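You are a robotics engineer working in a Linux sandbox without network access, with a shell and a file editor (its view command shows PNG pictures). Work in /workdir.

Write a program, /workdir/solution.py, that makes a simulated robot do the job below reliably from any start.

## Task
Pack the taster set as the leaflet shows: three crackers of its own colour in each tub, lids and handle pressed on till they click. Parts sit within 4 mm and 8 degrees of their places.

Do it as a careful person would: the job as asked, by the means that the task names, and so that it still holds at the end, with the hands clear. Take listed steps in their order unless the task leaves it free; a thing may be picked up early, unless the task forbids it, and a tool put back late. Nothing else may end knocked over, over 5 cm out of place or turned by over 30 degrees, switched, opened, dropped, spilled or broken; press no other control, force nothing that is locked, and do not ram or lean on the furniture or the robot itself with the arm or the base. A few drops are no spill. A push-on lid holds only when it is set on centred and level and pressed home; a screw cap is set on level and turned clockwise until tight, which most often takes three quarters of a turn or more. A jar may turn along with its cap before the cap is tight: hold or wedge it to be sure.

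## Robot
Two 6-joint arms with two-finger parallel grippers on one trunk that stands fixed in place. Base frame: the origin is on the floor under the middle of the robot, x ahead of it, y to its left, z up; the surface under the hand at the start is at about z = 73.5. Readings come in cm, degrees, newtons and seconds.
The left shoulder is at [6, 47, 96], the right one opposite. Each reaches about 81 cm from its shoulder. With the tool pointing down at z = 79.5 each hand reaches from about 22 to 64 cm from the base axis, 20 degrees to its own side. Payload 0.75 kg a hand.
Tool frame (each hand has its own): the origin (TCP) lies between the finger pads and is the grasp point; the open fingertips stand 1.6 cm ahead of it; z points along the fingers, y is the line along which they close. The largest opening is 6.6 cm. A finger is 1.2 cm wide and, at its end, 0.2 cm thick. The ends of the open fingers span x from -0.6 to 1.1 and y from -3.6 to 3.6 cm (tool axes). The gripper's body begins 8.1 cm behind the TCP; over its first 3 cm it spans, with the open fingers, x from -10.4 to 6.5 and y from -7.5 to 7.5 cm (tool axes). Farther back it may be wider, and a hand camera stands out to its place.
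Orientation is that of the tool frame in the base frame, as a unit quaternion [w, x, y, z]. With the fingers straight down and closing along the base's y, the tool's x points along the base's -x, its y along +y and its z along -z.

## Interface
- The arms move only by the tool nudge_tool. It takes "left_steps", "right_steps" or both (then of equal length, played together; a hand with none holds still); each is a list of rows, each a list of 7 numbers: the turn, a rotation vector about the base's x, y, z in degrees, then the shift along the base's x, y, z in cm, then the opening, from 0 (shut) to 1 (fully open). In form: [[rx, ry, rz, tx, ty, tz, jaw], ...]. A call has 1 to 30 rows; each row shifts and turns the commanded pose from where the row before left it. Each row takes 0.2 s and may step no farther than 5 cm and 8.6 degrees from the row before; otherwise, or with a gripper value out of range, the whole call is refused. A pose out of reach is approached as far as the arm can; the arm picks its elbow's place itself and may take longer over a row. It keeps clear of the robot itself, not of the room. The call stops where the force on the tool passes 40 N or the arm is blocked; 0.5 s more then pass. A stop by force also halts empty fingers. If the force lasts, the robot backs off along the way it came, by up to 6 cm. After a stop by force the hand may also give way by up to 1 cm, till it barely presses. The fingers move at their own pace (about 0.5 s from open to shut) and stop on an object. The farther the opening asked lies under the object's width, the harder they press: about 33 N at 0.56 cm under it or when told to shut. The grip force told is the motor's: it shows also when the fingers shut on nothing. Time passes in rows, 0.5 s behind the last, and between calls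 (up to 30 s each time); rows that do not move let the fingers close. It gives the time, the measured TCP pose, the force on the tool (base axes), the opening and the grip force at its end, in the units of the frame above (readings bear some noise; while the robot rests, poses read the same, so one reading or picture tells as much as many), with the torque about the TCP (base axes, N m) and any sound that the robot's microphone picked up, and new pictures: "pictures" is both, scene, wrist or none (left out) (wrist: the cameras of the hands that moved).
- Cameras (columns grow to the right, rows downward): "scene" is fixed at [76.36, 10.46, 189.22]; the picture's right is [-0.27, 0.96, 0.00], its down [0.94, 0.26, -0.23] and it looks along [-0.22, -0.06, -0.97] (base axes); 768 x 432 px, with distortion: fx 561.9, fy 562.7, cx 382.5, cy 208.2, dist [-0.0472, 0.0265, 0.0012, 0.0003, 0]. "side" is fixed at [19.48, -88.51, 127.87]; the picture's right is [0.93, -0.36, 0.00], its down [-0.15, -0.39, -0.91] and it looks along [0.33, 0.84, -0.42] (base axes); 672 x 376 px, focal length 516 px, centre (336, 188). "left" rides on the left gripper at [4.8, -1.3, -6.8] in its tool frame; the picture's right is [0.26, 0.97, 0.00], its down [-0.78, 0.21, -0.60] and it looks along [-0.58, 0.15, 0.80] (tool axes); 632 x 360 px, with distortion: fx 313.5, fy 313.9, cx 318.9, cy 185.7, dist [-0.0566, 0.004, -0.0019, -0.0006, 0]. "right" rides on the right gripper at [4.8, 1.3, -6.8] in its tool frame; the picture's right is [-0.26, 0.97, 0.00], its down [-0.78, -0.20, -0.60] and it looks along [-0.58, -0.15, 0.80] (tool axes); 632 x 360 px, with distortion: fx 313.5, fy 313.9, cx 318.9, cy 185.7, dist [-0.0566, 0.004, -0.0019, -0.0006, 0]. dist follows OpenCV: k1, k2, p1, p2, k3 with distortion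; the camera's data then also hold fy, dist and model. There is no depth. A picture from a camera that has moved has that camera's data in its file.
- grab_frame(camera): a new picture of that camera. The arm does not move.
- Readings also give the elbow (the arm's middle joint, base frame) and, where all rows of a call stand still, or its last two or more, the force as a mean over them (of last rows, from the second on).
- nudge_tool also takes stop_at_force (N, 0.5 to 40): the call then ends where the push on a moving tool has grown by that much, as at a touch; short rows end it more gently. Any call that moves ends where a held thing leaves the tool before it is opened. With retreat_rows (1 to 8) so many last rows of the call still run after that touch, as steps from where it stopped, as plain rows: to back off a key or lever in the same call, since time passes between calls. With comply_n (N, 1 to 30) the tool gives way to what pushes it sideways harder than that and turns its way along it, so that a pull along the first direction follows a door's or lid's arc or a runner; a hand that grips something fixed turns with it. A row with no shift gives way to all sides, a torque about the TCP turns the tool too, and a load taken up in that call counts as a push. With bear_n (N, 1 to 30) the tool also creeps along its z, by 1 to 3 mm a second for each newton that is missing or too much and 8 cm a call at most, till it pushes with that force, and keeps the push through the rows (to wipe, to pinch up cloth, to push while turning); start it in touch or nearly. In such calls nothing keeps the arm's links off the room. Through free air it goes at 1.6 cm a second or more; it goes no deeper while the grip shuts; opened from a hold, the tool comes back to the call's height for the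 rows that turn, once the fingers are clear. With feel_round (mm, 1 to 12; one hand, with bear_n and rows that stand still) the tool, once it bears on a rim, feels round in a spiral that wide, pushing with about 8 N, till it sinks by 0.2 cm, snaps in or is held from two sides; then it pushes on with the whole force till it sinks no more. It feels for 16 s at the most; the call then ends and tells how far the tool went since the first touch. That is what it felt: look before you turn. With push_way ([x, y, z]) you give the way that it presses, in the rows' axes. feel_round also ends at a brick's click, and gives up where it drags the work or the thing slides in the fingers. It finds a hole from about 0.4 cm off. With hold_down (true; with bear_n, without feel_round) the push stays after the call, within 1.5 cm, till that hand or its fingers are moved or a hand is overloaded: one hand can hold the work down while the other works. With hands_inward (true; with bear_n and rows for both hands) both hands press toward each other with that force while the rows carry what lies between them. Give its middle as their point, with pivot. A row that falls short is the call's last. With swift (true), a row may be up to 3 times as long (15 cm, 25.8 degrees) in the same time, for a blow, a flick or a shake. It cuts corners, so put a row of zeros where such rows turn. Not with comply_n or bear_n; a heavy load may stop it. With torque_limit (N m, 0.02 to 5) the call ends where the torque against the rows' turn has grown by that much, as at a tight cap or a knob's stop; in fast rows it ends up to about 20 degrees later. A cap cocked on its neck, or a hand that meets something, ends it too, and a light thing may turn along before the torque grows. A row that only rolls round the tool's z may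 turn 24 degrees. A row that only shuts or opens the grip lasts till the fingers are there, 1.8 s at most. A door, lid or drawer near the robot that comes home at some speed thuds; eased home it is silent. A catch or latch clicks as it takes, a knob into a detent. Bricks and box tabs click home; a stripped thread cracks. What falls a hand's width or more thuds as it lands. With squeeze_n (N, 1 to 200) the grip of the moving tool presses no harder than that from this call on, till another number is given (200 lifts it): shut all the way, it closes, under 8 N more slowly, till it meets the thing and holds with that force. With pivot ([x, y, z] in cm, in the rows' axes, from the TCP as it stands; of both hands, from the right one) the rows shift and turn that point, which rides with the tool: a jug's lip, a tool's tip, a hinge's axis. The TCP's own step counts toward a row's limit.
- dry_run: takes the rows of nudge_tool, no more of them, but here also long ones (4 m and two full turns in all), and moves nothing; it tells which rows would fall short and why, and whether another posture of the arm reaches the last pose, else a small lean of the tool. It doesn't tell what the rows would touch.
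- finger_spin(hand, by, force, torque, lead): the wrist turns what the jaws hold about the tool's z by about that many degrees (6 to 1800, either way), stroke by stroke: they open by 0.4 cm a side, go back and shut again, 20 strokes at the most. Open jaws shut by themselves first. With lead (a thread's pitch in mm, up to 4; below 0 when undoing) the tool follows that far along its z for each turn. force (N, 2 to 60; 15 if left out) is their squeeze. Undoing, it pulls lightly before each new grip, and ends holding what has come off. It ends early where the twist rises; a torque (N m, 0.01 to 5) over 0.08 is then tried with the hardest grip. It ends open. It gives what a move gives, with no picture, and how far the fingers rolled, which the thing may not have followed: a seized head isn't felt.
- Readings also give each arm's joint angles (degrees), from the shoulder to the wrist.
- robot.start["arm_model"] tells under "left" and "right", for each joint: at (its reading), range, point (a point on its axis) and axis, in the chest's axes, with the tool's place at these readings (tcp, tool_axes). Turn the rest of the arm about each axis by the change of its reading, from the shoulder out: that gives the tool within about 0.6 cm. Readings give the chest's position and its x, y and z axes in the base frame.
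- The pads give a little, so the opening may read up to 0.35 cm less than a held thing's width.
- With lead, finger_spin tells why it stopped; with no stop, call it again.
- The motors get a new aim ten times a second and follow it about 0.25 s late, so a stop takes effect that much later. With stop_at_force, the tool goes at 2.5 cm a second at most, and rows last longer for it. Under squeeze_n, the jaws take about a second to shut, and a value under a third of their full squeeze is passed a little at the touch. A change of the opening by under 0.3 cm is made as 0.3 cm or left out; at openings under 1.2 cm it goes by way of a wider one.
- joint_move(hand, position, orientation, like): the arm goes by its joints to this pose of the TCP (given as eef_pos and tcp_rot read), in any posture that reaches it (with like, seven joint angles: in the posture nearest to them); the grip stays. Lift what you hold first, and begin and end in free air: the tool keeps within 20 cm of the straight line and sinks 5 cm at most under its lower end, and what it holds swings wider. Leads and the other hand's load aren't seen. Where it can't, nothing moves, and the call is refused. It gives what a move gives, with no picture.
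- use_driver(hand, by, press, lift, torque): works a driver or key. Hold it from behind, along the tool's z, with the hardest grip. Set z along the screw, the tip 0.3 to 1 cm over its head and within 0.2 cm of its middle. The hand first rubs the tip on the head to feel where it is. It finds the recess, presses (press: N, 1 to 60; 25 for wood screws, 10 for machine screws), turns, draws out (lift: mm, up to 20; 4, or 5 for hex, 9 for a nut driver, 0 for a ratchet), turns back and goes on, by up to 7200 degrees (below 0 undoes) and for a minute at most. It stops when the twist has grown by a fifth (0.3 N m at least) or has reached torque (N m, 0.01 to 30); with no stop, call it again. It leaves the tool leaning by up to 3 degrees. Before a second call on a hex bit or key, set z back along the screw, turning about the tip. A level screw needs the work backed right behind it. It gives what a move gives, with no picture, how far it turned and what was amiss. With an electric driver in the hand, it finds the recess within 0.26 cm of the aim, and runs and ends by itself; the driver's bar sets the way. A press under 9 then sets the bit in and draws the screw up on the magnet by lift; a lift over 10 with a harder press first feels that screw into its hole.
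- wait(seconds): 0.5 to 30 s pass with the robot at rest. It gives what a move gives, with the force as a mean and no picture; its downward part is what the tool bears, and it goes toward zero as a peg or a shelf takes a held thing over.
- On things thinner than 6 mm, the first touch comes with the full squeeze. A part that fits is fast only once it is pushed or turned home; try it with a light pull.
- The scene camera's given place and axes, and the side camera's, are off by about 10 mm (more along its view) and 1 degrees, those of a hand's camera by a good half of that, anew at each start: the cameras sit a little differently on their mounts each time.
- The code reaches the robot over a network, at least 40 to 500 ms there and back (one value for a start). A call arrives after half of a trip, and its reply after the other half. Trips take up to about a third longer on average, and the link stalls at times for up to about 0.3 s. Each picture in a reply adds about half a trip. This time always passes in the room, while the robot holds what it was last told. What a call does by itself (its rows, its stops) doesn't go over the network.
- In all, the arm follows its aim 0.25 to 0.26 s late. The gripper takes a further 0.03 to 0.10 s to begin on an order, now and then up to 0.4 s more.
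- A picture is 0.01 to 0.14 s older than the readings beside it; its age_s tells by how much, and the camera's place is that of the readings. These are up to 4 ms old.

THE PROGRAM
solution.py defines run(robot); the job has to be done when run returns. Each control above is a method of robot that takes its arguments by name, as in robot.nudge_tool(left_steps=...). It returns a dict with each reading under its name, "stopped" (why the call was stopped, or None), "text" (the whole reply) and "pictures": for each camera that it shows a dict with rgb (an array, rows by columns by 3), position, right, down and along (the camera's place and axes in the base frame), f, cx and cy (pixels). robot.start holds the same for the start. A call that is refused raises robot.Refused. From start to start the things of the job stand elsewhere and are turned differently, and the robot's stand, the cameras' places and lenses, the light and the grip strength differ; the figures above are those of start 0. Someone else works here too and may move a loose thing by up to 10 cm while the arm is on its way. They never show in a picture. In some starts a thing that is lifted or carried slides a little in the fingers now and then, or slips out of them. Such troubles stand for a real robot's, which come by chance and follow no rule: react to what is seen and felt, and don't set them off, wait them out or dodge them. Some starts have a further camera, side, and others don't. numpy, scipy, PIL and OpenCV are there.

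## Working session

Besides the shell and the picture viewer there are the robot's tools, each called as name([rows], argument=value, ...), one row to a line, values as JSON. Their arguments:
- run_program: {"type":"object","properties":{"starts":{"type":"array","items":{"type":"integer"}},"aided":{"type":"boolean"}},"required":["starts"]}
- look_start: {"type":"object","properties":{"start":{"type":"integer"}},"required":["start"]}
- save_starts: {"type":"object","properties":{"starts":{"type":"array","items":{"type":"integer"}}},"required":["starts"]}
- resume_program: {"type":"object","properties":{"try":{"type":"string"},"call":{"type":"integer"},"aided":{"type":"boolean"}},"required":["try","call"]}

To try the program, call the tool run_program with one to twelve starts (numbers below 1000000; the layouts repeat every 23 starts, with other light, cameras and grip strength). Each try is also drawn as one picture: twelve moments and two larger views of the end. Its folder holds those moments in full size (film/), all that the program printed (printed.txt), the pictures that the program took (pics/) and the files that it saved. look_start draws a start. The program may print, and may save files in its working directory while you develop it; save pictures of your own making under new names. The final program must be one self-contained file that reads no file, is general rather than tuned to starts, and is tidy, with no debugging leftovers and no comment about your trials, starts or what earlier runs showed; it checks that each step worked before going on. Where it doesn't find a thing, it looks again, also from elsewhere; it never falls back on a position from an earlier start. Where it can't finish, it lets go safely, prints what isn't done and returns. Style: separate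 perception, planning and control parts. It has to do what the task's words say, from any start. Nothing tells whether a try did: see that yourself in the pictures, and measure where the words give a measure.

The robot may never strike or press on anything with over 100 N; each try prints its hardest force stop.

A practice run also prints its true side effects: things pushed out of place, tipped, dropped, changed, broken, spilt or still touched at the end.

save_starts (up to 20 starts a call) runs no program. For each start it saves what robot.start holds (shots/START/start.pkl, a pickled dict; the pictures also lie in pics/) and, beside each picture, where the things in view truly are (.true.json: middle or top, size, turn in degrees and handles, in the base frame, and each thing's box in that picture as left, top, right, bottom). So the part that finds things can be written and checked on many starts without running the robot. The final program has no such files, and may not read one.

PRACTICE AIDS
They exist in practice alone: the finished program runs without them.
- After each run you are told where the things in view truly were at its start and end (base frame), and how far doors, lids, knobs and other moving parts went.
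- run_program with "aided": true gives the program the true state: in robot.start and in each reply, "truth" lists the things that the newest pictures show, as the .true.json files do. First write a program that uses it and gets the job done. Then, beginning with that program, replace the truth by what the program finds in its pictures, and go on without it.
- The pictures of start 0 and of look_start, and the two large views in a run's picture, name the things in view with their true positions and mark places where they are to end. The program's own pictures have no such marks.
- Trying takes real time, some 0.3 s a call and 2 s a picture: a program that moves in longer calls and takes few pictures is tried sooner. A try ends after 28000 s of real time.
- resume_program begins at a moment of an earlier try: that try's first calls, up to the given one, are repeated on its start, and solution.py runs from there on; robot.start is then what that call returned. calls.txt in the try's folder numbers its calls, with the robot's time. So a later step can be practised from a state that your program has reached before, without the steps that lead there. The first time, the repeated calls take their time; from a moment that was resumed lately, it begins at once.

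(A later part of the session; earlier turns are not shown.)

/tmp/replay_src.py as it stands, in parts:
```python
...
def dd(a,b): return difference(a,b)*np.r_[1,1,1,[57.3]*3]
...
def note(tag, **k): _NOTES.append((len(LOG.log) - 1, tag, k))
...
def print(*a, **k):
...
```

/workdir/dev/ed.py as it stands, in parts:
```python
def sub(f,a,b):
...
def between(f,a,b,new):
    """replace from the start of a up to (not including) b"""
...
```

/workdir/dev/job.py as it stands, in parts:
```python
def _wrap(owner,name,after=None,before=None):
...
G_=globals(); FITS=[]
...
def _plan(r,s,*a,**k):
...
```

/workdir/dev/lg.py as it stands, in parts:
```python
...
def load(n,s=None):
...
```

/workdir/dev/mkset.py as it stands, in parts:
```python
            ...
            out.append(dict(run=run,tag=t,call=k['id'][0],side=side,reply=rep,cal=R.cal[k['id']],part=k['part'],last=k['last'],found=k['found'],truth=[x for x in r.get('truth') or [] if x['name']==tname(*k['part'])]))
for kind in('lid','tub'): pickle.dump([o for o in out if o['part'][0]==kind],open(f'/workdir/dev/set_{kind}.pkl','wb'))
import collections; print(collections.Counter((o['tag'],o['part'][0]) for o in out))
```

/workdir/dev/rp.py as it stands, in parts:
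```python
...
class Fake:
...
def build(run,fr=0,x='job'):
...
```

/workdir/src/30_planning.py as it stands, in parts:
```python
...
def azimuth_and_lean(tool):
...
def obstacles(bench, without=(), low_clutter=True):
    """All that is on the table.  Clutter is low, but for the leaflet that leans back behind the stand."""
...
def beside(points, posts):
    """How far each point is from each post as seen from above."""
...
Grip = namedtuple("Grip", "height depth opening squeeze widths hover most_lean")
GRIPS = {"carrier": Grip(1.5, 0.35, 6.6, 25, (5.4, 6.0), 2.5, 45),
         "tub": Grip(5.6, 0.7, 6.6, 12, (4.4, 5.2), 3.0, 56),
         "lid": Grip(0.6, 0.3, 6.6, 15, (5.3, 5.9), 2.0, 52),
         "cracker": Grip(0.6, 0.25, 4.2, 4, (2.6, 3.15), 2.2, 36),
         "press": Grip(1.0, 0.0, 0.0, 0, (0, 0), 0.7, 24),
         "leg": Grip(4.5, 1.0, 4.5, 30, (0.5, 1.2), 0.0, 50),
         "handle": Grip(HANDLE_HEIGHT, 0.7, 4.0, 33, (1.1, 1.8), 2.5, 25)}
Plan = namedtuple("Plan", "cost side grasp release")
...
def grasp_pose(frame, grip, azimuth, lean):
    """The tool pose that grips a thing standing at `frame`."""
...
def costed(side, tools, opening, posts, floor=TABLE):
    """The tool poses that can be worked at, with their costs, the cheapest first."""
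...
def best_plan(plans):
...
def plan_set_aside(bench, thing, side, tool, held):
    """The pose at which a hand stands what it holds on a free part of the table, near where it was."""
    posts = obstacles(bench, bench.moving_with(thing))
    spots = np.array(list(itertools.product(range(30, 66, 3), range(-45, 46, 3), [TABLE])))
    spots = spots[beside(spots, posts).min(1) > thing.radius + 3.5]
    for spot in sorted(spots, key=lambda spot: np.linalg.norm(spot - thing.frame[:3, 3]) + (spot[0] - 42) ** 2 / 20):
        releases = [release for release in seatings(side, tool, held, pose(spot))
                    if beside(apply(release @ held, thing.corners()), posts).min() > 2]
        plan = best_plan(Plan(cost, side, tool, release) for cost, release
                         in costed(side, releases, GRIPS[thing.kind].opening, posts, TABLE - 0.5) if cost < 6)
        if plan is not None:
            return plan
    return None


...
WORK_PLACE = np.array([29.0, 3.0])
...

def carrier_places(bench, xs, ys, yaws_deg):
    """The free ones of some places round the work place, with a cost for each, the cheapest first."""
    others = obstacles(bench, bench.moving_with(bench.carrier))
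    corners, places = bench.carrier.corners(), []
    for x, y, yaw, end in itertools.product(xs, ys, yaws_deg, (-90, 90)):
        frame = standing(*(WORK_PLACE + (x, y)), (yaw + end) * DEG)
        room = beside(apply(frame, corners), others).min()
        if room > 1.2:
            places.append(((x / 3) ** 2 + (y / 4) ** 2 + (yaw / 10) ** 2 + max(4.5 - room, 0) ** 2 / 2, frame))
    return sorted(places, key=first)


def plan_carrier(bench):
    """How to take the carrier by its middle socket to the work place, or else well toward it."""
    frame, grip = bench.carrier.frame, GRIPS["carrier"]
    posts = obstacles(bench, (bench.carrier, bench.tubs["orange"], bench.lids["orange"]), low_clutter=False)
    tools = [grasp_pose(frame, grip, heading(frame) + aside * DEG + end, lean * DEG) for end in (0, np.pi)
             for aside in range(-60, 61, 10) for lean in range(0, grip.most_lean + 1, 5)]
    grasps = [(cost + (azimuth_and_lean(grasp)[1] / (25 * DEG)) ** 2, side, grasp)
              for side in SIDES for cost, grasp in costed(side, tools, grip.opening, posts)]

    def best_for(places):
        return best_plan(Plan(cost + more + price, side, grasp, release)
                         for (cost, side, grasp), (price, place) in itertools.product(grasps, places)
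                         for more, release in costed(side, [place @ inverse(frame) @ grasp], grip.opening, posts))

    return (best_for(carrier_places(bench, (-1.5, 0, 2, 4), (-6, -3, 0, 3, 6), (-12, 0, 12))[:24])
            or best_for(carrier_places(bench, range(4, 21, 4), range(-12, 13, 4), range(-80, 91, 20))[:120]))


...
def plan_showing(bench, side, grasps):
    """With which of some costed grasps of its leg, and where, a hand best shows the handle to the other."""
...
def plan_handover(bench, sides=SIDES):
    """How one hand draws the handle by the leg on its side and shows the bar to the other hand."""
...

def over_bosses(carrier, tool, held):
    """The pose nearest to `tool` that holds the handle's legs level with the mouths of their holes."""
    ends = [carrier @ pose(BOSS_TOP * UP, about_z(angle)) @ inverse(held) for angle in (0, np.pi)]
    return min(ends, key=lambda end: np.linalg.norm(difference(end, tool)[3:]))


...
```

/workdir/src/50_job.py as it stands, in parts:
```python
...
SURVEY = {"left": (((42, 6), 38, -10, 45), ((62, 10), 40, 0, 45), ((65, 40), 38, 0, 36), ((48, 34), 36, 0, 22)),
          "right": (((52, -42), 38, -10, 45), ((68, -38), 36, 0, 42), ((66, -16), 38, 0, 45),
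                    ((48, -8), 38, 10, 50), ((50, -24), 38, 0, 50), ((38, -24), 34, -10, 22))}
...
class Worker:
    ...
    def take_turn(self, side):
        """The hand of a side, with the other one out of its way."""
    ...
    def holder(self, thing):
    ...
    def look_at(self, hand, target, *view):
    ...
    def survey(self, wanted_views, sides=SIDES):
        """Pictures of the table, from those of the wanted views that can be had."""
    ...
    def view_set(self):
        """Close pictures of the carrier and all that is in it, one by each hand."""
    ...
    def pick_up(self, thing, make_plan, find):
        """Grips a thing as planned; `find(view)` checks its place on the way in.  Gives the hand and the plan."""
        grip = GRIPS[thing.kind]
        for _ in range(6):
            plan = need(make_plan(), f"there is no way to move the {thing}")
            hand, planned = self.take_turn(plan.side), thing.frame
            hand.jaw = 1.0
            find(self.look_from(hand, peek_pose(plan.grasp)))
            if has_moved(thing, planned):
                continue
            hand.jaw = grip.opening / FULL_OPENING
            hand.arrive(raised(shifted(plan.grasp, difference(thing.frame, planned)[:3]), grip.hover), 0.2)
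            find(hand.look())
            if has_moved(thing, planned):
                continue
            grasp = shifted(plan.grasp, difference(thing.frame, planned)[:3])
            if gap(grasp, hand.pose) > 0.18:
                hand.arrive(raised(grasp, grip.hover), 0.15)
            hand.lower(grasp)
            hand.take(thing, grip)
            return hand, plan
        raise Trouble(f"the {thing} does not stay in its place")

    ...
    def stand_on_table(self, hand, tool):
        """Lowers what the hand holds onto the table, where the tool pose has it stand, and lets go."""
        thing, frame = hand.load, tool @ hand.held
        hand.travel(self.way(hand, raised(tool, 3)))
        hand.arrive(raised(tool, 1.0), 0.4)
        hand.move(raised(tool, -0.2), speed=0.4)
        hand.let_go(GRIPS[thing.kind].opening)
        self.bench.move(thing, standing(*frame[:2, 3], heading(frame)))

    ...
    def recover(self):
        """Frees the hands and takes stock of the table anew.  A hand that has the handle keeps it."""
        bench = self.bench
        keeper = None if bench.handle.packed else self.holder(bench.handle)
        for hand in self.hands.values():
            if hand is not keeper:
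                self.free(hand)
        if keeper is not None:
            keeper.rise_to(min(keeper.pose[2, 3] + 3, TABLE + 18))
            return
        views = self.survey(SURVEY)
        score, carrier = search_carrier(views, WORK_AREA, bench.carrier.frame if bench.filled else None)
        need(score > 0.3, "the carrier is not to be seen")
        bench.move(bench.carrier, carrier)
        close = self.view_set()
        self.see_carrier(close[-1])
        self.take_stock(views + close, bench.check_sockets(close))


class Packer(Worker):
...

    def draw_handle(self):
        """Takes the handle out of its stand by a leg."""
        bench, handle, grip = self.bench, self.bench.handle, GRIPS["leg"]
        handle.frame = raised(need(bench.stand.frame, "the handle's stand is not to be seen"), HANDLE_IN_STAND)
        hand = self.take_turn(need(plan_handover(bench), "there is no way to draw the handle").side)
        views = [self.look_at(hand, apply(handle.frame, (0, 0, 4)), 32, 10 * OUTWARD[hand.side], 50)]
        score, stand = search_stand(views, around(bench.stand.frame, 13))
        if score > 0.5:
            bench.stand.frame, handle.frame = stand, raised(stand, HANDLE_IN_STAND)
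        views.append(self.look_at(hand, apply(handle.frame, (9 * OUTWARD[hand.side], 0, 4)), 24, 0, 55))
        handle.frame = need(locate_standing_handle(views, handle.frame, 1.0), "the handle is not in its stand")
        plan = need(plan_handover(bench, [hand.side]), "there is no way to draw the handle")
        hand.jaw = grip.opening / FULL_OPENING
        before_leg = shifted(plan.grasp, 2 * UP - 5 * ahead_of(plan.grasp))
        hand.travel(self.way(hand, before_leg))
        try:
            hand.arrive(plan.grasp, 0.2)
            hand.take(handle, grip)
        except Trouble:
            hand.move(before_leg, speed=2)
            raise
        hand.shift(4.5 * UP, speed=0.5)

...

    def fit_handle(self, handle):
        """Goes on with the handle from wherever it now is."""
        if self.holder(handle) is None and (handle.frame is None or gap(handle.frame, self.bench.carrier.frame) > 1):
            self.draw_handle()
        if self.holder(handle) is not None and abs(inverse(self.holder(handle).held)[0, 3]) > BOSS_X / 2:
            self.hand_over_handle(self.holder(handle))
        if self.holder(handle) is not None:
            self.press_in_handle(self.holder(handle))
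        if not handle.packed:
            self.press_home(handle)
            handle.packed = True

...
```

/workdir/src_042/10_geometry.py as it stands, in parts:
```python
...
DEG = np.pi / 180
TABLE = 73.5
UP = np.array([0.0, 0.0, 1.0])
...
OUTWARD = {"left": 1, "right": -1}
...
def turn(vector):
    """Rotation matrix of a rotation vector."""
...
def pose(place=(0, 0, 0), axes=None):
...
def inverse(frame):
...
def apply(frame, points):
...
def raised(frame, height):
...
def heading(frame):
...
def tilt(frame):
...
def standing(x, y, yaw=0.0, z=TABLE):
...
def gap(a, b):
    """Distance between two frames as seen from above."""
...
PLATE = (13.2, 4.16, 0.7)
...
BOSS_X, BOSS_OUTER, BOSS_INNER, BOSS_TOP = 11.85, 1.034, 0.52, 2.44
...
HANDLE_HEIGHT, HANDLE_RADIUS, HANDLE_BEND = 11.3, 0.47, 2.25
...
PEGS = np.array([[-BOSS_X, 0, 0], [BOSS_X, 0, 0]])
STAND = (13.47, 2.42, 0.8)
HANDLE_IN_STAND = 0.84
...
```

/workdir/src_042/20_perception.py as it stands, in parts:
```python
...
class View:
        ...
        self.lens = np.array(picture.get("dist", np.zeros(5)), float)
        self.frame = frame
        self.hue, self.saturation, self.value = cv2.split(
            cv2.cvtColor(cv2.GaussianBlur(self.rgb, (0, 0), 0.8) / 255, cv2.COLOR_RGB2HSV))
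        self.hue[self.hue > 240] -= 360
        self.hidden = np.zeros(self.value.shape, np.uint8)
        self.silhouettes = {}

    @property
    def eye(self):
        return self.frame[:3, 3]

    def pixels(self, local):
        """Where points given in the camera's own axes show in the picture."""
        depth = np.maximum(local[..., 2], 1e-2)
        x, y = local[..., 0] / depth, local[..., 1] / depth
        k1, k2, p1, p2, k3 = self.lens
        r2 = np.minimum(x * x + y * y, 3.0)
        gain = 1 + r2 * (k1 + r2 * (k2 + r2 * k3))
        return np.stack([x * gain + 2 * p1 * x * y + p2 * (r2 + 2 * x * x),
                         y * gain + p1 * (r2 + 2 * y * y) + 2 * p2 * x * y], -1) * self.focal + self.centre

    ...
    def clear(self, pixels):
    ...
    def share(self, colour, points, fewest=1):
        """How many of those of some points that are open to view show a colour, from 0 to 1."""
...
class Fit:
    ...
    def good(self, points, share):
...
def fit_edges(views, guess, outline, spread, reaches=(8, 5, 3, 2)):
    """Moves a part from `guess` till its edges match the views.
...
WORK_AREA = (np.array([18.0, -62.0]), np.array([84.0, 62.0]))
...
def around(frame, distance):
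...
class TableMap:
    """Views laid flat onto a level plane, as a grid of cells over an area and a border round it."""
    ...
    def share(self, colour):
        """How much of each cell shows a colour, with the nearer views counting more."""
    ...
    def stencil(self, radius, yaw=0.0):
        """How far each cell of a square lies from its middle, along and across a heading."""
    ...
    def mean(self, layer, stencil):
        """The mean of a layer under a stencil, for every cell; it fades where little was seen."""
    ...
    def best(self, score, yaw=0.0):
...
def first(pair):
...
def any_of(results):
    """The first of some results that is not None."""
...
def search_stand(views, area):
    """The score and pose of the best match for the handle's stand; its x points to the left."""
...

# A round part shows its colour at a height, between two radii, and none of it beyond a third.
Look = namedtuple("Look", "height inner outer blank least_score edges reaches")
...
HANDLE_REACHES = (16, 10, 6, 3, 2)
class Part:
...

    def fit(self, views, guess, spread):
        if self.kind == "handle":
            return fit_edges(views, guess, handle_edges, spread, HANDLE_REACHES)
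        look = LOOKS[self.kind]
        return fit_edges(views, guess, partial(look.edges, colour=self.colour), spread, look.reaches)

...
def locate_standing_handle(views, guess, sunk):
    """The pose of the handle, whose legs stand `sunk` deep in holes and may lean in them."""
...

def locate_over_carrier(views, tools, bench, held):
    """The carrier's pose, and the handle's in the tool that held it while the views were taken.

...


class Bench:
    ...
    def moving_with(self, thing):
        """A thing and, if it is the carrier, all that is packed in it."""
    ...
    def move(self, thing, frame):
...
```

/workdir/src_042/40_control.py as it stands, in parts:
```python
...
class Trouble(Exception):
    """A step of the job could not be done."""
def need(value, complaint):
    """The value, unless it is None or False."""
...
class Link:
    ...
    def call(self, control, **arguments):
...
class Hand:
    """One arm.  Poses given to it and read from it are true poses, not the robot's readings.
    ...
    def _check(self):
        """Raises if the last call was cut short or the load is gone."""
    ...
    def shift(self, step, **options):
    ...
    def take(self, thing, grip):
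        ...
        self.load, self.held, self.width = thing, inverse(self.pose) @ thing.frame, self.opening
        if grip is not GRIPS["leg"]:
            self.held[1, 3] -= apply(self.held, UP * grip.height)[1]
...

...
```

```bash
cd /workdir; cat > /tmp/e2.py <<'E'
import sys; sys.path.insert(0,'/workdir/dev')
from ed import *
sub('g','''STAND = (13.47''','''ON_ITS_SIDE = pose((0, HANDLE_HEIGHT / 2, HANDLE_RADIUS), turn((90 * DEG, 0, 0)))
STAND = (13.47''')
sub('p','''# A round part shows its colour at a height''','''def search_fallen_handle(views, area, carrier):
    """The poses of the best matches for the handle lying on its side, the best first."""
    flat = TableMap(views, TABLE + 1, area, 16, 0.5)
    pink = flat.share("pink")
    pink *= (np.abs(apply(inverse(carrier), flat.points))[..., :2] - PLATE[:2]).max(-1) > 0.7
    matches = []
    for yaw in np.arange(0, 360, 5) * DEG:
        along, across = flat.stencil(16.5, yaw)
        off = np.abs(np.maximum(np.abs(along) - BOSS_X, -across - HANDLE_HEIGHT / 2)) + 9 * (across > HANDLE_HEIGHT / 2)
        matches.append(flat.best(flat.mean(pink, off < 0.7) - flat.mean(pink, (off > 1.8) & (off < 3)), yaw))
    return [frame @ ON_ITS_SIDE for _, frame in sorted(matches, key=first, reverse=True)[:6]]


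# A round part shows its colour at a height''')
sub('p','''    def fit(self, views, guess, spread):
        if self.kind''','''    @property
    def fallen(self):
        return self.kind == "handle" and self.frame is not None and tilt(self.frame) > 50 * DEG

    def fit(self, views, guess, spread):
        if self.kind''')
sub('p','''def locate_over_carrier(''','''def locate_fallen_handle(views, guesses, twist):
    """The pose of the handle that lies on its side, near one of some guesses and turned by about `twist` at most."""
    spread = np.r_[1.5, 1.5, 0.3 + 6 * twist, [twist] * 3]
    fit = max((fit_edges(views, guess, handle_edges, spread, HANDLE_REACHES) for guess in guesses),
              key=lambda fit: fit.merit)
    return fit.frame if fit.good(30, 0.55) else None


def locate_over_carrier(''')
sub('l','''         "handle": Grip(''','''         "fallen": Grip(0.6, 0.25, 3.5, 33, (0.5, 1.5), 2.0, 42),
         "handle": Grip(''')
sub('l','''    posts = obstacles(bench, bench.moving_with(thing))
    spots = np''','''    if thing.fallen:
        return plan_laying(bench, tool @ held, [(0, side, tool)])
    posts = obstacles(bench, bench.moving_with(thing))
    spots = np''')
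between('l','def carrier_places(','def plan_carrier(','''def free_places(bench, thing, places):
    """The free ones of some costed places for a thing, the cheapest first; a tight place costs more."""
    others, corners = obstacles(bench, bench.moving_with(thing)), thing.corners()
    rooms = [beside(apply(frame, corners), others).min() for _, frame in places]
    return sorted(((cost + max(4.5 - room, 0) ** 2 / 2, frame) for (cost, frame), room in zip(places, rooms)
                   if room > 1.2), key=first)


def carrier_places(bench, xs, ys, yaws_deg):
    """The free ones of some places round the work place."""
    return free_places(bench, bench.carrier, [
        ((x / 3) ** 2 + (y / 4) ** 2 + (yaw / 10) ** 2, standing(*(WORK_PLACE + (x, y)), (yaw + end) * DEG))
        for x, y, yaw, end in itertools.product(xs, ys, yaws_deg, (-90, 90))])


def plan_move(frame, grasps, places, opening, posts, floor=TABLE):
    """Which of some costed grasps best takes a thing at `frame` to which of some costed places."""
    return best_plan(Plan(cost + more + price, side, grasp, release)
                     for (cost, side, grasp), (price, place) in itertools.product(grasps, places)
                     for more, release in costed(side, [place @ inverse(frame) @ grasp], opening, posts, floor))


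''')
between('l','''
    def best_for(places):
        return best_plan(Plan(cost + more + price''','    return (best_for(carrier_places','''    best_for = partial(plan_move, frame, grasps, opening=grip.opening, posts=posts)
''')
sub('l','''def over_bosses(''','''def fallen_holds(bench, side, spots):
    """The costed ways to take the fallen handle from above, at some spots (x, z) of its legs or its bar."""
    frame, grip, tools = bench.handle.frame, GRIPS["fallen"], []
    for x, z in spots:
        along, under = frame[:3, 2 if x else 0], pose(apply(frame, (x, 0, z)) - 0.85 * UP)
        tools += [grasp_pose(under, grip, np.arctan2(along[1], along[0]) + end, lean * DEG)
                  for end in (0, np.pi) for lean in range(-30, grip.most_lean + 1, 6)]
    return costed(side, tools, grip.opening, obstacles(bench, [bench.handle], low_clutter=False), TABLE - 0.8)


def plan_raising(bench):
    """How one hand takes the fallen handle by a leg, stands it up and shows the bar to the other hand."""
    plans, legs = [], bench.handle.frame[:3, 2]
    for side in SIDES:
        grasps = fallen_holds(bench, side, [(OUTWARD[side] * BOSS_X, z) for z in (3, 4.5)])
        plans.append(plan_showing(bench, side, [grasp for grasp in grasps if grasp[1][:3, 2] @ legs < -0.25]))
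    return min(filter(None, plans), key=first, default=None)


def plan_laying(bench, frame, grasps):
    """How to lay the handle, now at `frame`, so that its right leg is easily taken, or else nearly so."""
    places = free_places(bench, bench.handle, [
        (((x - 42) / 4) ** 2 + ((y + 18) / 8) ** 2 + (yaw / 20) ** 2, standing(x, y, (120 + yaw) * DEG) @ ON_ITS_SIDE)
        for x, y, yaw in itertools.product((37, 42, 47), range(-34, 15, 8), range(-180, 180, 20))])
    return plan_move(frame, grasps, places, GRIPS["fallen"].opening,
                     obstacles(bench, [bench.handle], low_clutter=False), TABLE - 0.8)


def plan_relaying(bench):
    """How to take the fallen handle, anywhere, and lay it down more handily."""
    spots = [(0, HANDLE_HEIGHT), *itertools.product(PEGS[:, 0], (2.5, 5, 7.5))]
    grasps = [(cost + (azimuth_and_lean(tool)[1] / (25 * DEG)) ** 2, side, tool)
              for side in SIDES for cost, tool in fallen_holds(bench, side, spots)]
    return plan_laying(bench, bench.handle.frame, sorted(grasps, key=first)[:40])


def over_bosses(''')
sub('c','''        if grip is not GRIPS["leg"]:''','''        if grip is GRIPS[thing.kind]:''')
sub('j','''        grip = GRIPS[thing.kind]
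        for _ in range(6):''','''        grip = GRIPS["fallen" if thing.fallen else thing.kind]
        for _ in range(6):''')
sub('j','''        self.bench.move(thing, standing(*frame[:2, 3], heading(frame)))''','''        self.bench.move(thing, frame if thing.fallen else standing(*frame[:2, 3], heading(frame)))''')
sub('j','''A hand that has the handle keeps it."""''','''A hand that holds the handle upright keeps it."""''')
sub('j','''None if bench.handle.packed else self.holder''','''None if bench.handle.packed or bench.handle.fallen else self.holder''')
between('j','    def draw_handle(self):','        plan = need(plan_handover(bench, [hand.side])','''    def fetch_handle(self):
        """Gets the handle into a hand, from its stand or else from wherever it has fallen."""
        bench, handle = self.bench, self.bench.handle
        handle.frame = raised(need(bench.stand.frame, "the handle's stand is not to be seen"), HANDLE_IN_STAND)
        hand = self.take_turn(need(plan_handover(bench), "there is no way to draw the handle").side)
        views = [self.look_at(hand, apply(handle.frame, (0, 0, 4)), 32, 10 * OUTWARD[hand.side], 50)]
        score, stand = search_stand(views, around(bench.stand.frame, 13))
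        if score > 0.5:
            bench.stand.frame, handle.frame = stand, raised(stand, HANDLE_IN_STAND)
        views.append(self.look_at(hand, apply(handle.frame, (9 * OUTWARD[hand.side], 0, 4)), 24, 0, 55))
        frame = locate_standing_handle(views, handle.frame, 1.0)
        if frame is None:
            self.gather_handle()
        else:
            handle.frame = frame
            self.draw_handle(hand)

    def gather_handle(self):
        """Takes the fallen handle by a leg; if need be it is first laid where that can be done."""
        def find(views, guesses, twist):
            handle.frame = need(locate_fallen_handle(views, guesses, twist), "the handle is not to be seen")

        bench, handle = self.bench, self.bench.handle
        views = self.survey(SURVEY) + self.view_set()
        find(views, search_fallen_handle(views, WORK_AREA, bench.carrier.frame), 8 * DEG)
        for _ in range(4):
            middle = apply(handle.frame, UP * HANDLE_HEIGHT / 2)
            hand = self.take_turn("left" if middle[1] > 0 else "right")
            find([self.look_at(hand, middle, 30, azimuth, 30) for azimuth in (-30, 30)], [handle.frame], 4 * DEG)
            planner = plan_relaying if plan_raising(bench) is None else plan_raising
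            hand, plan = self.pick_up(handle, partial(planner, bench),
                                      lambda view: find([view], [handle.frame], 0.4 * DEG))
            hand.shift(4.5 * UP, speed=0.5)
            if planner is plan_raising:
                return
            self.stand_on_table(hand, plan.release)
        raise Trouble("the handle cannot be stood up")

    def draw_handle(self, hand):
        """Takes the handle out of its stand by a leg."""
        bench, handle, grip = self.bench, self.bench.handle, GRIPS["leg"]
''')
sub('j','''        if self.holder(handle) is None and (handle.frame is None or gap(handle.frame, self.bench.carrier.frame) > 1):
            self.draw_handle()
''','''        if self.holder(handle) is None and not self.handle_in_holes():
            self.fetch_handle()
''')
sub('j','''    def fit_handle(self, handle):''','''    def handle_in_holes(self):
        """Whether the handle, if it was last over the carrier, is seen to stand in its holes."""
        handle, carrier = self.bench.handle, self.bench.carrier.frame
        if handle.frame is None or handle.fallen or gap(handle.frame, carrier) > 2:
            return False
        frame = locate_standing_handle(self.view_set(), raised(carrier, PLATE[2] + 0.3), BOSS_TOP - PLATE[2])
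        handle.frame = any_of([frame, handle.frame])
        return frame is not None

    def fit_handle(self, handle):''')
E
python /tmp/e2.py; cat > dev/y4.py <<'E'
from nv import *
import time,rp
g,fr=rp.build('46_814191',400); g['LOG']=g['_Log'](rp.Fake(load(46,814191),fr)); job=g['resumed'](); b=job.bench; print(fr,b.handle.frame[:3,3],b.stand.frame[:3,3],b.carrier.frame[:3,3])
G2=g
for y in (-34,-26,-18,-10,-2,6,14):
  for x in (37,42,47):
    row=[]
    for yaw in range(0,360,30):
        b.handle.frame=standing(x,y,yaw*DEG)@ON_ITS_SIDE
        p=g['plan_raising'](b); row.append('   -  ' if p is None else '%s%5.1f'%(p.side[0],p.cost))
    print(x,y,' '.join(row))
E
time python dev/y4.py; cat dev/xbase.py | head -30
```

```text
345 [68.8   3.2  74.34] [68.8  2.8 73.5] [30.74  5.76 73.5 ]
37 -34    -   r  3.9 r  3.4 r  3.3 r  3.4 r  3.5 r  3.8 r  4.1 r  4.6 r  5.9    -      -  
42 -34 r  5.2 r  3.8 r  3.4 r  3.3 r  3.4 r  3.6 r  3.8 r  4.2 r  4.6 r  5.8    -   r 10.7
47 -34 r  4.8 r  3.8 r  3.4 r  3.3 r  3.6 r  5.3 r  5.3 r  4.2 r  4.6 r  5.4 r  6.5 r  7.7
37 -26    -   r  4.3 r  3.5 r  3.3 r  3.3 r  3.5 r  3.7 r  4.0 r  4.6 r  4.9 r  6.7    -  
42 -26 r  5.7 r  4.1 r  3.5 r  3.3 r  3.3 r  3.9 r  4.6 r  4.1 r  4.4 r  4.9 r  6.0 r 10.2
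47 -26 r  5.1 r  4.0 r  3.5 r  3.3 r  4.1 r  6.5 r 10.3 r  7.6 r  4.4 r  4.9 r  5.4 r  6.6
37 -18    -   r  4.5 r  3.7 r  3.4 r  3.3 r  3.7 r  4.9 r  4.7 r  4.8    -      -      -  
42 -18 r  6.0 r  4.3 r  3.6 r  3.4 r  3.6 r  5.8 r  8.4 r 11.6 r  4.3 r  5.4    -   r  8.3
47 -18 r  5.2 r  4.2 r  3.6 r  3.4 r  5.6    -      -      -   r 16.9 r  4.5 r  7.3 r  5.5
37 -10    -   r  4.7 r  3.8 r  3.4 r  3.5 r  5.8    -      -      -      -      -      -  
42 -10    -   r  4.4 r  3.8 r  3.4 r  5.1    -      -   l  6.1    -   r  6.8    -      -  
47 -10 r 10.2 r  4.3 r  3.7 r  3.8 r  8.1    -      -   l  6.2    -   r  4.6    -      -  
37 -2    -      -   r  5.6 r  3.5 r  5.6    -      -      -      -      -      -      -  
42 -2    -      -   r  3.9 r  3.9 r 11.1    -      -      -   l 29.6    -      -      -  
47 -2    -      -   r  3.8 r  6.2 l  4.0    -      -      -   l 20.6    -      -      -  
37 6    -   l  7.6 l  4.2    -      -      -      -      -      -      -      -      -  
42 6    -      -   l  5.8 l  3.5    -      -      -      -      -      -      -      -  
47 6    -      -   r  5.6 l  4.9 l  3.8    -      -      -   l  9.8    -      -      -  
37 14 l  6.4 l  4.7 l  3.3 l  3.4 l  4.0    -      -      -      -      -   l  6.5 l  7.7
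42 14    -   l  6.7 l  4.0 l  3.4 l  3.7    -      -      -      -   l  5.7 l 17.5    -  
47 14    -      -   l  5.9 l  3.5 l  3.7 l  7.2    -      -      -   l  4.1    -      -  

def dd(a,b): return difference(a,b)*np.r_[1,1,1,[57.3]*3]
def tframe(t): return standing(*t['centre'][:2],t['yaw']*DEG,t['foot_top_z'][0])
def tname(p): return {'tub':p.colour+' taster tub','lid':p.colour+' taster lid','cracker':p.colour+' wheel cracker','carrier':'pink tub carrier','handle':'pink carrier handle'}.get(p.kind,'?')
def tnear(p,F=None):
    F=p.frame if F is None else F
    ts=[t for t in LOG.newest if t['name']==tname(p)]
    return min(ts,key=lambda t:np.linalg.norm(tframe(t)[:3,3]-F[:3,3])) if ts and F is not None else None
def terr(p,F=None):
    F=p.frame if F is None else F; t=tnear(p,F)
    return 'T?' if t is None else 'Terr %s tilt %s'%(F[:3,3]-tframe(t)[:3,3],t['tilt'])
real	5m25.285s
user	4m25.224s
sys	0m58.885s
```

```bash
cd /workdir; cat > /tmp/e3.py <<'E'
import sys; sys.path.insert(0,'/workdir/dev')
from ed import *
sub('l','''(((x - 42) / 4) ** 2 + ((y + 18) / 8) ** 2 + (yaw / 20) ** 2, standing(x, y, (120 + yaw) * DEG) @ ON_ITS_SIDE)''','''(((x - 42) / 4) ** 2 + ((y + 22) / 8) ** 2 + (yaw / 20) ** 2, standing(x, y, (90 + yaw) * DEG) @ ON_ITS_SIDE)''')
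sub('l','''@ legs < -0.25]))
    return min(filter(None, plans), key=first, default=None)''','''@ legs < -0.25]))
    return min((plan for plan in plans if plan is not None and plan.cost < 9), key=first, default=None)''')
E
python /tmp/e3.py
cat >> dev/job.py <<'E'
def _fallen(r,s,views,guesses,tw):
    t=[t for t in LOG.newest if 'handle' in t['name'] and 'pink' in t['name']]
    note('fallen',ids=[v.id for v in views],guesses=guesses,found=r,twist=tw)
    print('  fallen',None if r is None else (apply(r,UP*5.97),round(heading(r)/DEG),round(tilt(r)/DEG),round(np.arcsin(r[2,0])/DEG),dd(r,guesses[0])),' '.join('(%d %.2f)'%(f.agreeing,f.share) for f in FITS[-len(guesses):]),[(t['centre'],t['yaw'],t['tilt']) for t in t])
_wrap(G_,'locate_fallen_handle',_fallen)
for n in('plan_raising','plan_relaying'): _wrap(G_,n,lambda r,s,b,n=n:(print('  '+n,r is not None),_plan(r,s)))
E
cat > dev/x15.py <<'E'
exec(open('/dev/null').read())
E
python - <<'E'
s=open('/workdir/dev/job.py').read()
s+='''
DROPS=list(PLAN_); JOB=[]
_travel=Hand.travel
def _drop(h):
    print('DROP',DROPS.pop(0),(h.pose@h.held)[:3,3]); h.load.failures=-1
    for j in (.7,0): h.link.call('nudge_tool',**{h.side+'_steps':[[0]*6+[j]]})
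    h._check()
def travel(h,tools,**k):
    if DROPS and h.load is not None and h.load.kind=='handle' and len(tools)>2:
        leg=abs(inverse(h.held)[0,3])>BOSS_X/2; kind,share=DROPS[0]
        if kind==('leg' if leg else 'bar'):
            n=int(round(share*len(tools)))
            if n: _travel(h,tools[:n])
            _drop(h)
    return _travel(h,tools,**k)
Hand.travel=travel
'''
open('/workdir/dev/x15_body.py','w').write(s)
E
(echo "PLAN_=[('leg',0),('leg',.7),('bar',.4)]"; cat dev/x15_body.py) > dev/x15.py; python dev/mk.py x15 46_814191 345
```

```text
(no output)
```

resume_program(try="046_start814191", call=345, aided=true)

```text
start 814191: the program ran to its end; ended at 718 s after 43 calls; force stops 0; side effects: none; picture: runs/047_start814191/film.png
truly, at the start (base frame, cm): pink tub carrier middle [54.8, -1.3, 74.7], turned -89.0 degrees; green taster tub middle [70.9, -30.9, 77.1], turned 28.0 degrees; green wheel cracker middle [53.1, 38.5, 74.7], turned -138.0 degrees; green wheel cracker middle [57.9, 26.5, 74.7], turned 134.0 degrees; green wheel cracker middle [64.3, 43.2, 74.7], turned -94.0 degrees; orange taster tub middle [66.5, -19.9, 77.1], turned 37.0 degrees; orange wheel cracker middle [52.5, 27.0, 74.7], turned -102.0 degrees; orange wheel cracker middle [59.0, 43.5, 74.7], turned 81.0 degrees; orange wheel cracker middle [63.7, 32.0, 74.7], turned 64.0 degrees; red taster tub middle [57.8, -21.8, 77.1], turned -107.0 degrees; red wheel cracker middle [53.3, 43.6, 74.7], turned 78.0 degrees; red wheel cracker middle [58.2, 32.5, 74.7], turned -20.0 degrees; red wheel cracker middle [63.9, 37.3, 74.7], turned 167.0 degrees; green taster lid middle [51.6, -30.9, 74.1], turned 21.0 degrees; orange taster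 lid middle [43.2, -0.9, 74.1], turned 32.0 degrees; red taster lid middle [44.8, -20.5, 74.1], turned -32.0 degrees
truly, at the end (base frame, cm): pink tub carrier middle [30.0, 5.2, 74.7], turned -91.0 degrees; green taster tub middle [30.0, 12.4, 77.8], turned 90.0 degrees; green wheel cracker middle [30.5, 12.5, 75.4], turned -154.0 degrees; green wheel cracker middle [29.0, 12.4, 77.3], turned 87.0 degrees; green wheel cracker middle [30.8, 12.6, 77.6], turned -106.0 degrees; orange taster tub middle [30.1, 5.1, 77.8], turned 90.0 degrees; orange wheel cracker middle [29.8, 4.7, 75.4], turned -109.0 degrees; orange wheel cracker middle [29.5, 4.5, 78.5], turned 49.0 degrees; orange wheel cracker middle [30.6, 5.5, 77.1], turned 21.0 degrees; red taster tub middle [29.9, -2.0, 77.8], turned -72.0 degrees; red wheel cracker middle [30.3, -2.4, 75.4], turned -3.0 degrees; red wheel cracker middle [29.7, -1.4, 77.1], turned 132.0 degrees; red wheel cracker middle [30.2, -2.8, 78.5], turned 110.0 degrees; green taster lid middle [30.0, 12.4, 81.2], turned 93.0 degrees; orange taster lid middle [30.1, 5.1, 81.2], turned 80.0 degrees; red taster lid middle [29.9, -2.0, 81.2], turned -5.0 degrees
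[352] DROP ('leg', 0) [68.59  3.26 78.09]
[358] !! SLID pink handle [ 1.42  0.31  3.03 -2.47  0.66 -5.26]
[363] Packing the pink handle: a pose is out of the left hand's reach.
[373] !! SLID pink handle [ 0.37  0.41  0.58 -1.96 -2.21  1.08]
[388] The taster set is packed.
[388] real s 87 cpu 5
```

```bash
cd /workdir; python - <<'E'
s=open('/workdir/dev/x15_body.py').read()
s=s.replace("""    for j in (.7,0): h.link.call('nudge_tool',**{h.side+'_steps':[[0]*6+[j]]})
    h._check()""","""    h.link.call('nudge_tool',**{h.side+'_steps':[[0]*6+[1]]*6}); h.load=None; h.jaw=1; h.aim=h.command=h.reading
    raise Trouble('injected drop')""")
open('/workdir/dev/x15_body.py','w').write(s)
E
(echo "PLAN_=[('leg',.12),('leg',.7),('bar',.4)]"; cat dev/x15_body.py) > dev/x15.py; python dev/mk.py x15 46_814191 345
```

```text
(no output)
```

resume_program(try="046_start814191", call=345, aided=true)

```text
start 814191: the program ran to its end; ended at 1089 s after 192 calls; force stops 0; side effects: none; picture: runs/048_start814191/film.png
truly, at the start (base frame, cm): pink tub carrier middle [54.8, -1.3, 74.7], turned -89.0 degrees; green taster tub middle [70.9, -30.9, 77.1], turned 28.0 degrees; green wheel cracker middle [53.1, 38.5, 74.7], turned -138.0 degrees; green wheel cracker middle [57.9, 26.5, 74.7], turned 134.0 degrees; green wheel cracker middle [64.3, 43.2, 74.7], turned -94.0 degrees; orange taster tub middle [66.5, -19.9, 77.1], turned 37.0 degrees; orange wheel cracker middle [52.5, 27.0, 74.7], turned -102.0 degrees; orange wheel cracker middle [59.0, 43.5, 74.7], turned 81.0 degrees; orange wheel cracker middle [63.7, 32.0, 74.7], turned 64.0 degrees; red taster tub middle [57.8, -21.8, 77.1], turned -107.0 degrees; red wheel cracker middle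 [53.3, 43.6, 74.7], turned 78.0 degrees; red wheel cracker middle [58.2, 32.5, 74.7], turned -20.0 degrees; red wheel cracker middle [63.9, 37.3, 74.7], turned 167.0 degrees; green taster lid middle [51.6, -30.9, 74.1], turned 21.0 degrees; orange taster lid middle [43.2, -0.9, 74.1], turned 32.0 degrees; red taster lid middle [44.8, -20.5, 74.1], turned -32.0 degrees
truly, at the end (base frame, cm): pink tub carrier middle [30.0, 5.2, 74.7], turned -91.0 degrees; green taster tub middle [30.0, 12.4, 77.8], turned 90.0 degrees; green wheel cracker middle [29.0, 12.4, 77.3], turned 87.0 degrees; orange taster tub middle [30.1, 5.1, 77.8], turned 90.0 degrees; orange wheel cracker middle [29.8, 4.7, 75.4], turned -109.0 degrees; orange wheel cracker middle [29.5, 4.5, 78.5], turned 48.0 degrees; orange wheel cracker middle [30.5, 5.5, 77.1], turned 20.0 degrees; red taster tub middle [29.9, -2.1, 77.8], turned -69.0 degrees; red wheel cracker middle [30.3, -2.5, 75.4], turned -1.0 degrees; red wheel cracker middle [29.7, -1.6, 77.1], turned 134.0 degrees; red wheel cracker middle [30.2, -2.9, 78.5], turned 112.0 degrees; green taster lid middle [30.0, 12.4, 81.2], turned 92.0 degrees; orange taster lid middle [30.1, 5.1, 81.2], turned 80.0 degrees; red taster lid middle [29.9, -2.1, 81.2], turned -2.0 degrees; pink carrier handle middle [30.0, 5.2, 80.2], turned -91.0 degrees; white wheel cracker middle [52.4, 32.5, 74.7], turned 40.0 degrees
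[353] DROP ('leg', 0.12) [65.95  0.76 77.19]
[354] Packing the pink handle: injected drop.
[403] DROP ('leg', 0.7) [ 45.32 -10.43  77.27]
[404] !! None thud
[404] Packing the pink handle: injected drop.
[460] DROP ('bar', 0.4) [36.35 11.57 83.65]
[461] !! None thud
[461] Packing the pink handle: injected drop.
[537] The taster set is packed.
[537] real s 398 cpu 38
```

```bash
cd /workdir; grep -v "carrier\|on tub\|stock" runs/048_start814191/dbg.txt | cut -c1-210
```

```text
[345] CHECKPOINT pink handle
[345]   plan left cost 1.6 lean 40 az -1>-9
[347]   handle True [ 0.31  0.02 -0.03 -0.    0.    1.18] (268 0.94)
[347]   plan left cost 1.4 lean 40 az 0>-9
[351]   grip 0.85 29.8 at [ 0.12 -0.04 -0.03 -0.06 -0.07  0.38]
[353] DROP ('leg', 0.12) [65.95  0.76 77.19]
[354] Packing the pink handle: injected drop.
[372]   IN []
[372] CHECKPOINT pink handle
[372]   plan left cost 1.4 lean 40 az -1>-9
[375]   handle False None (33 0.10)
[390]   fallen (array([67.04,  1.11, 75.14]), 93, 88, 0, array([-1.29, -0.23,  1.01, -0.04, -1.54, -1.8 ])) (1210 0.92) (496 0.37) (499 0.37) [([66.6, 0.1, 74.8], -88.0, 90)]
[393]   fallen (array([67.15,  1.1 , 74.97]), 93, 89, 0, array([ 0.11,  0.  , -0.09,  0.25,  0.83, -0.16])) (370 0.96) [([66.6, 0.1, 74.8], -88.0, 90)]
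[393]   plan_raising False
[393]   plan_relaying True
[393]   plan left cost 8.8 lean 36 az 34>13
[394]   fallen (array([67.07,  1.01, 74.95]), 93, 89, 0, array([-0.08, -0.08,  0.  , -0.26,  0.14, -0.18])) (102 1.00) [([66.6, 0.1, 74.8], -88.0, 90)]
[396]   fallen (array([66.65,  0.97, 75.11]), 93, 90, 0, array([-0.43, -0.04,  0.18,  0.27,  0.19, -0.  ])) (76 0.79) [([66.6, 0.1, 74.8], -88.0, 90)]
[401]   grip 0.85 29.8 at [-0.14  0.02 -0.04 -0.3  -0.21 -0.06]
[403] DROP ('leg', 0.7) [ 45.32 -10.43  77.27]
[404] !! None thud
[404] Packing the pink handle: injected drop.
[422]   IN []
[422] CHECKPOINT pink handle
[422]   plan left cost 1.6 lean 40 az -1>-9
[425]   handle False None (24 0.07)
[440]   fallen (array([ 50.96, -12.97,  74.29]), 61, 88, 0, array([ 0.15,  0.12,  0.06, -0.98, -2.28,  0.73])) (1360 0.93) (1358 0.93) (688 0.44) [([50.0, -13.8, 74.2], -120.0, 88)]
[442]   fallen (array([ 50.94, -13.02,  74.37]), 61, 88, 0, array([-0.02, -0.04,  0.13,  0.18,  0.44, -0.03])) (346 1.00) [([50.0, -13.8, 74.2], -120.0, 88)]
[442]   plan_raising True
[442]   plan right cost 3.3 lean -30 az -61>-24
[442]   plan_raising True
[442]   plan right cost 3.3 lean -30 az -61>-24
[443]   fallen (array([ 50.86, -12.89,  74.77]), 61, 88, 0, array([-0.08,  0.14,  0.4 , -0.14,  0.01, -0.09])) (77 1.00) [([50.0, -13.8, 74.2], -120.0, 88)]
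[445]   fallen (array([ 50.83, -12.82,  74.85]), 61, 88, 0, array([-0.02,  0.07,  0.08, -0.04,  0.01, -0.04])) (66 1.00) [([50.0, -13.8, 74.2], -120.0, 88)]
[448]   grip 0.85 30.0 at [ 0.04 -0.1   0.06  0.17  0.09  0.08]
[452]   held [-0.24  0.05  0.09 -0.7  -0.18  0.09] (200 0.93) Terr [0.48 0.67 0.05] tilt 0
[456]   grip 1.5 30.1 at [-0.14  0.02 -0.04 -0.3  -0.21 -0.06]
[456]   let go pink handle [41.98 20.3  77.65] F [-4.1, -7.4, 4.4] w 0.85
[460] DROP ('bar', 0.4) [36.35 11.57 83.65]
[461] !! None thud
[461] Packing the pink handle: injected drop.
[478]   IN []
[478] CHECKPOINT pink handle
[478]   plan left cost 1.6 lean 40 az -1>-9
[481]   handle False None (20 0.06)
[496]   fallen (array([37.98, 14.36, 74.22]), 103, 88, 0, array([ 0.13, -0.06,  0.02,  0.59, -2.16, -1.68])) (734 0.89) (227 0.52) (237 0.54) [([37.5, 13.8, 74.2], -78.0, 88)]
[499]   fallen (array([38.05, 14.33, 74.16]), 103, 87, 0, array([ 0.06, -0.01, -0.1 , -0.34, -0.43, -0.17])) (356 1.00) [([37.5, 13.8, 74.2], -78.0, 88)]
[499]   plan_raising True
[499]   plan left cost 3.0 lean -30 az 49>24
[499]   plan_raising True
[499]   plan left cost 3.0 lean -30 az 49>24
[500]   fallen (array([37.91, 14.22, 74.51]), 103, 87, 0, array([-0.13, -0.13,  0.34,  0.16,  0.01,  0.21])) (77 1.00) [([37.5, 13.8, 74.2], -78.0, 88)]
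[502]   fallen (array([37.85, 14.2 , 74.55]), 103, 87, 0, array([-0.06, -0.02,  0.05,  0.05,  0.09, -0.04])) (66 1.00) [([37.5, 13.8, 74.2], -78.0, 88)]
[505]   grip 0.85 29.7 at [ 0.04 -0.03 -0.06  0.04  0.03  0.22]
[509]   held [-0.29 -0.11 -0.09 -0.07 -0.08  0.02] (188 0.93) Terr [0.9  0.68 0.08] tilt 1
[513]   grip 1.5 30.6 at [ 0.04 -0.1   0.06  0.17  0.09  0.08]
[513]   let go pink handle [ 41.91 -20.16  77.66] F [-3.6, 6.5, 4.9] w 0.85
[521]   held [ 0.05  0.04 -0.11 -0.39 -0.4   0.43] (349 0.74) T?
[529]      press [-0.02  0.03  0.14] [0.2, 2.3, 6.4] 
[529]      press [-0.03  0.05  0.13] [1.7, 3.1, 13.3] 
[529]      press [-0.04  0.01  0.14] [-1.3, -1.8, 16.8] 
[529]      press [-0.03 -0.07  0.14] [-4.4, -8.2, 22.4] 
[529]      press [-0.02 -0.13  0.04] [-2.1, -3.7, 27.6] snap
[529]      press [-0.07 -0.1   0.01] [0.4, 0.2, -3.2] 
[529]   let go pink handle [30.74  5.58 74.13] F [0.4, 0.2, -3.2] w 1.5
[531]   IN []
[535]   handle True [-0.11  0.09 -0.06 -0.   -0.   -0.11] (287 0.73)
[537] The taster set is packed.
[537] real s 398 cpu 38
```

View /workdir/runs/048_start814191/film.png

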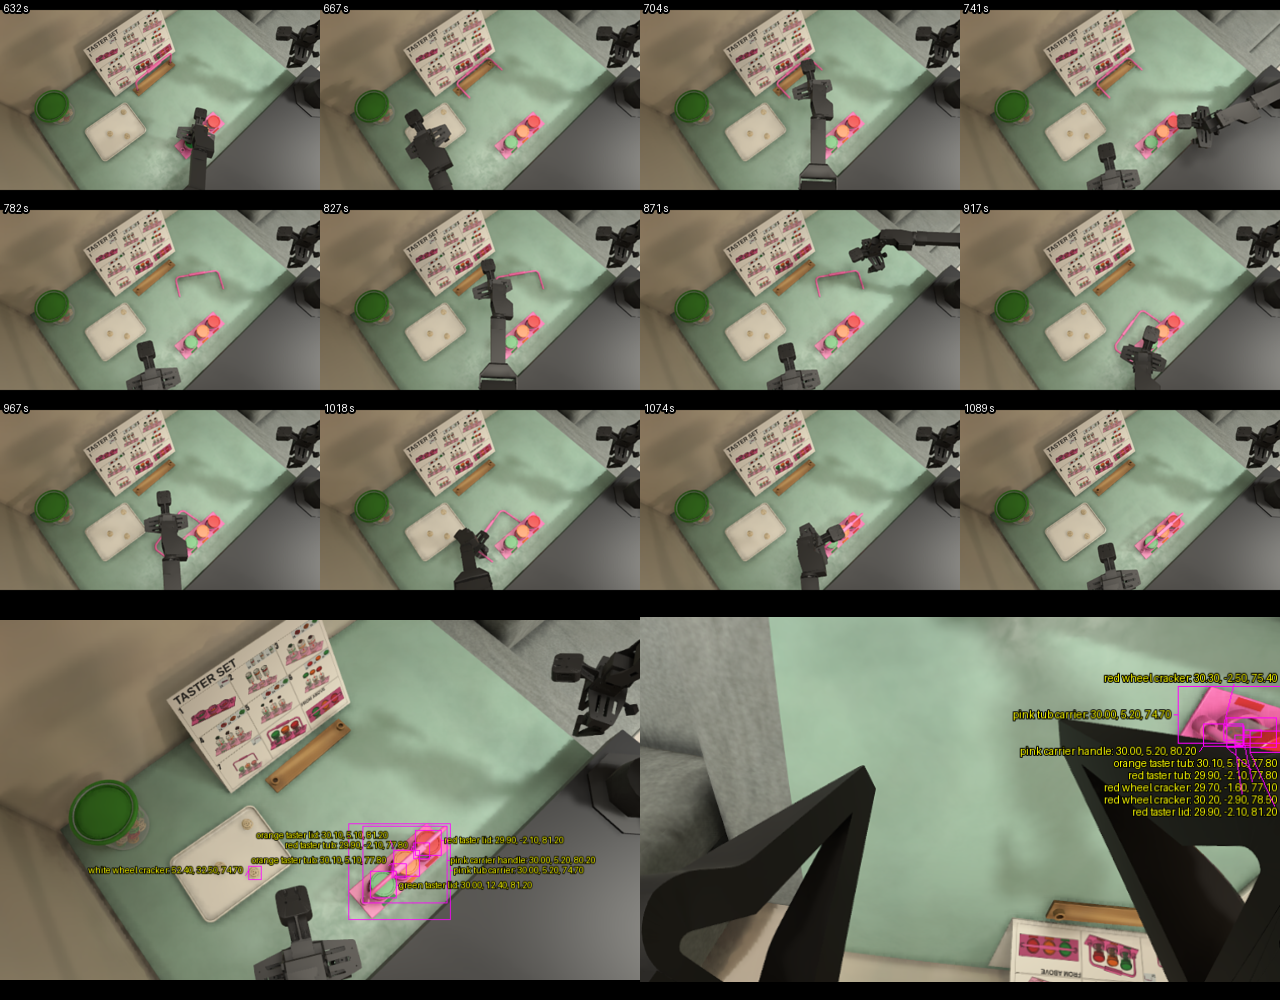

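```bash
cd /workdir; cat > /tmp/e4.py <<'E'
import sys; sys.path.insert(0,'/workdir/dev')
from ed import *
sub('p','np.r_[1.5, 1.5, 0.3 + 6 * twist, [twist] * 3]','np.r_[1.5, 1.5, 8 * twist, [twist] * 3]')
s=open('/workdir/dev/x15_body.py').read()
s=s.replace("DROPS=list(PLAN_); JOB=[]","""DROPS=[]; BUSY=[]
_wrap(Worker,'stand_on_table',lambda *a:BUSY.clear(),lambda *a:BUSY.append(1))
_run0=run
def run(robot):
    g=np.random.default_rng(int(abs(sum(robot.start['left_eef_pos']))*1000))
    DROPS.extend(PLAN_ or [('leg',round(g.uniform(0,.5),2)),[('leg',round(g.uniform(.4,1),2)),('bar',round(g.uniform(0,1),2)),('bar',1)][g.integers(3)]])
    _run0(robot)""").replace("if DROPS and h.load","if DROPS and not BUSY and h.load")
open('/workdir/dev/x15_body.py','w').write(s)
E
python /tmp/e4.py; (echo "PLAN_=None"; cat dev/x15_body.py) > dev/x15.py; python dev/mk.py x15
```

```text
(no output)
```

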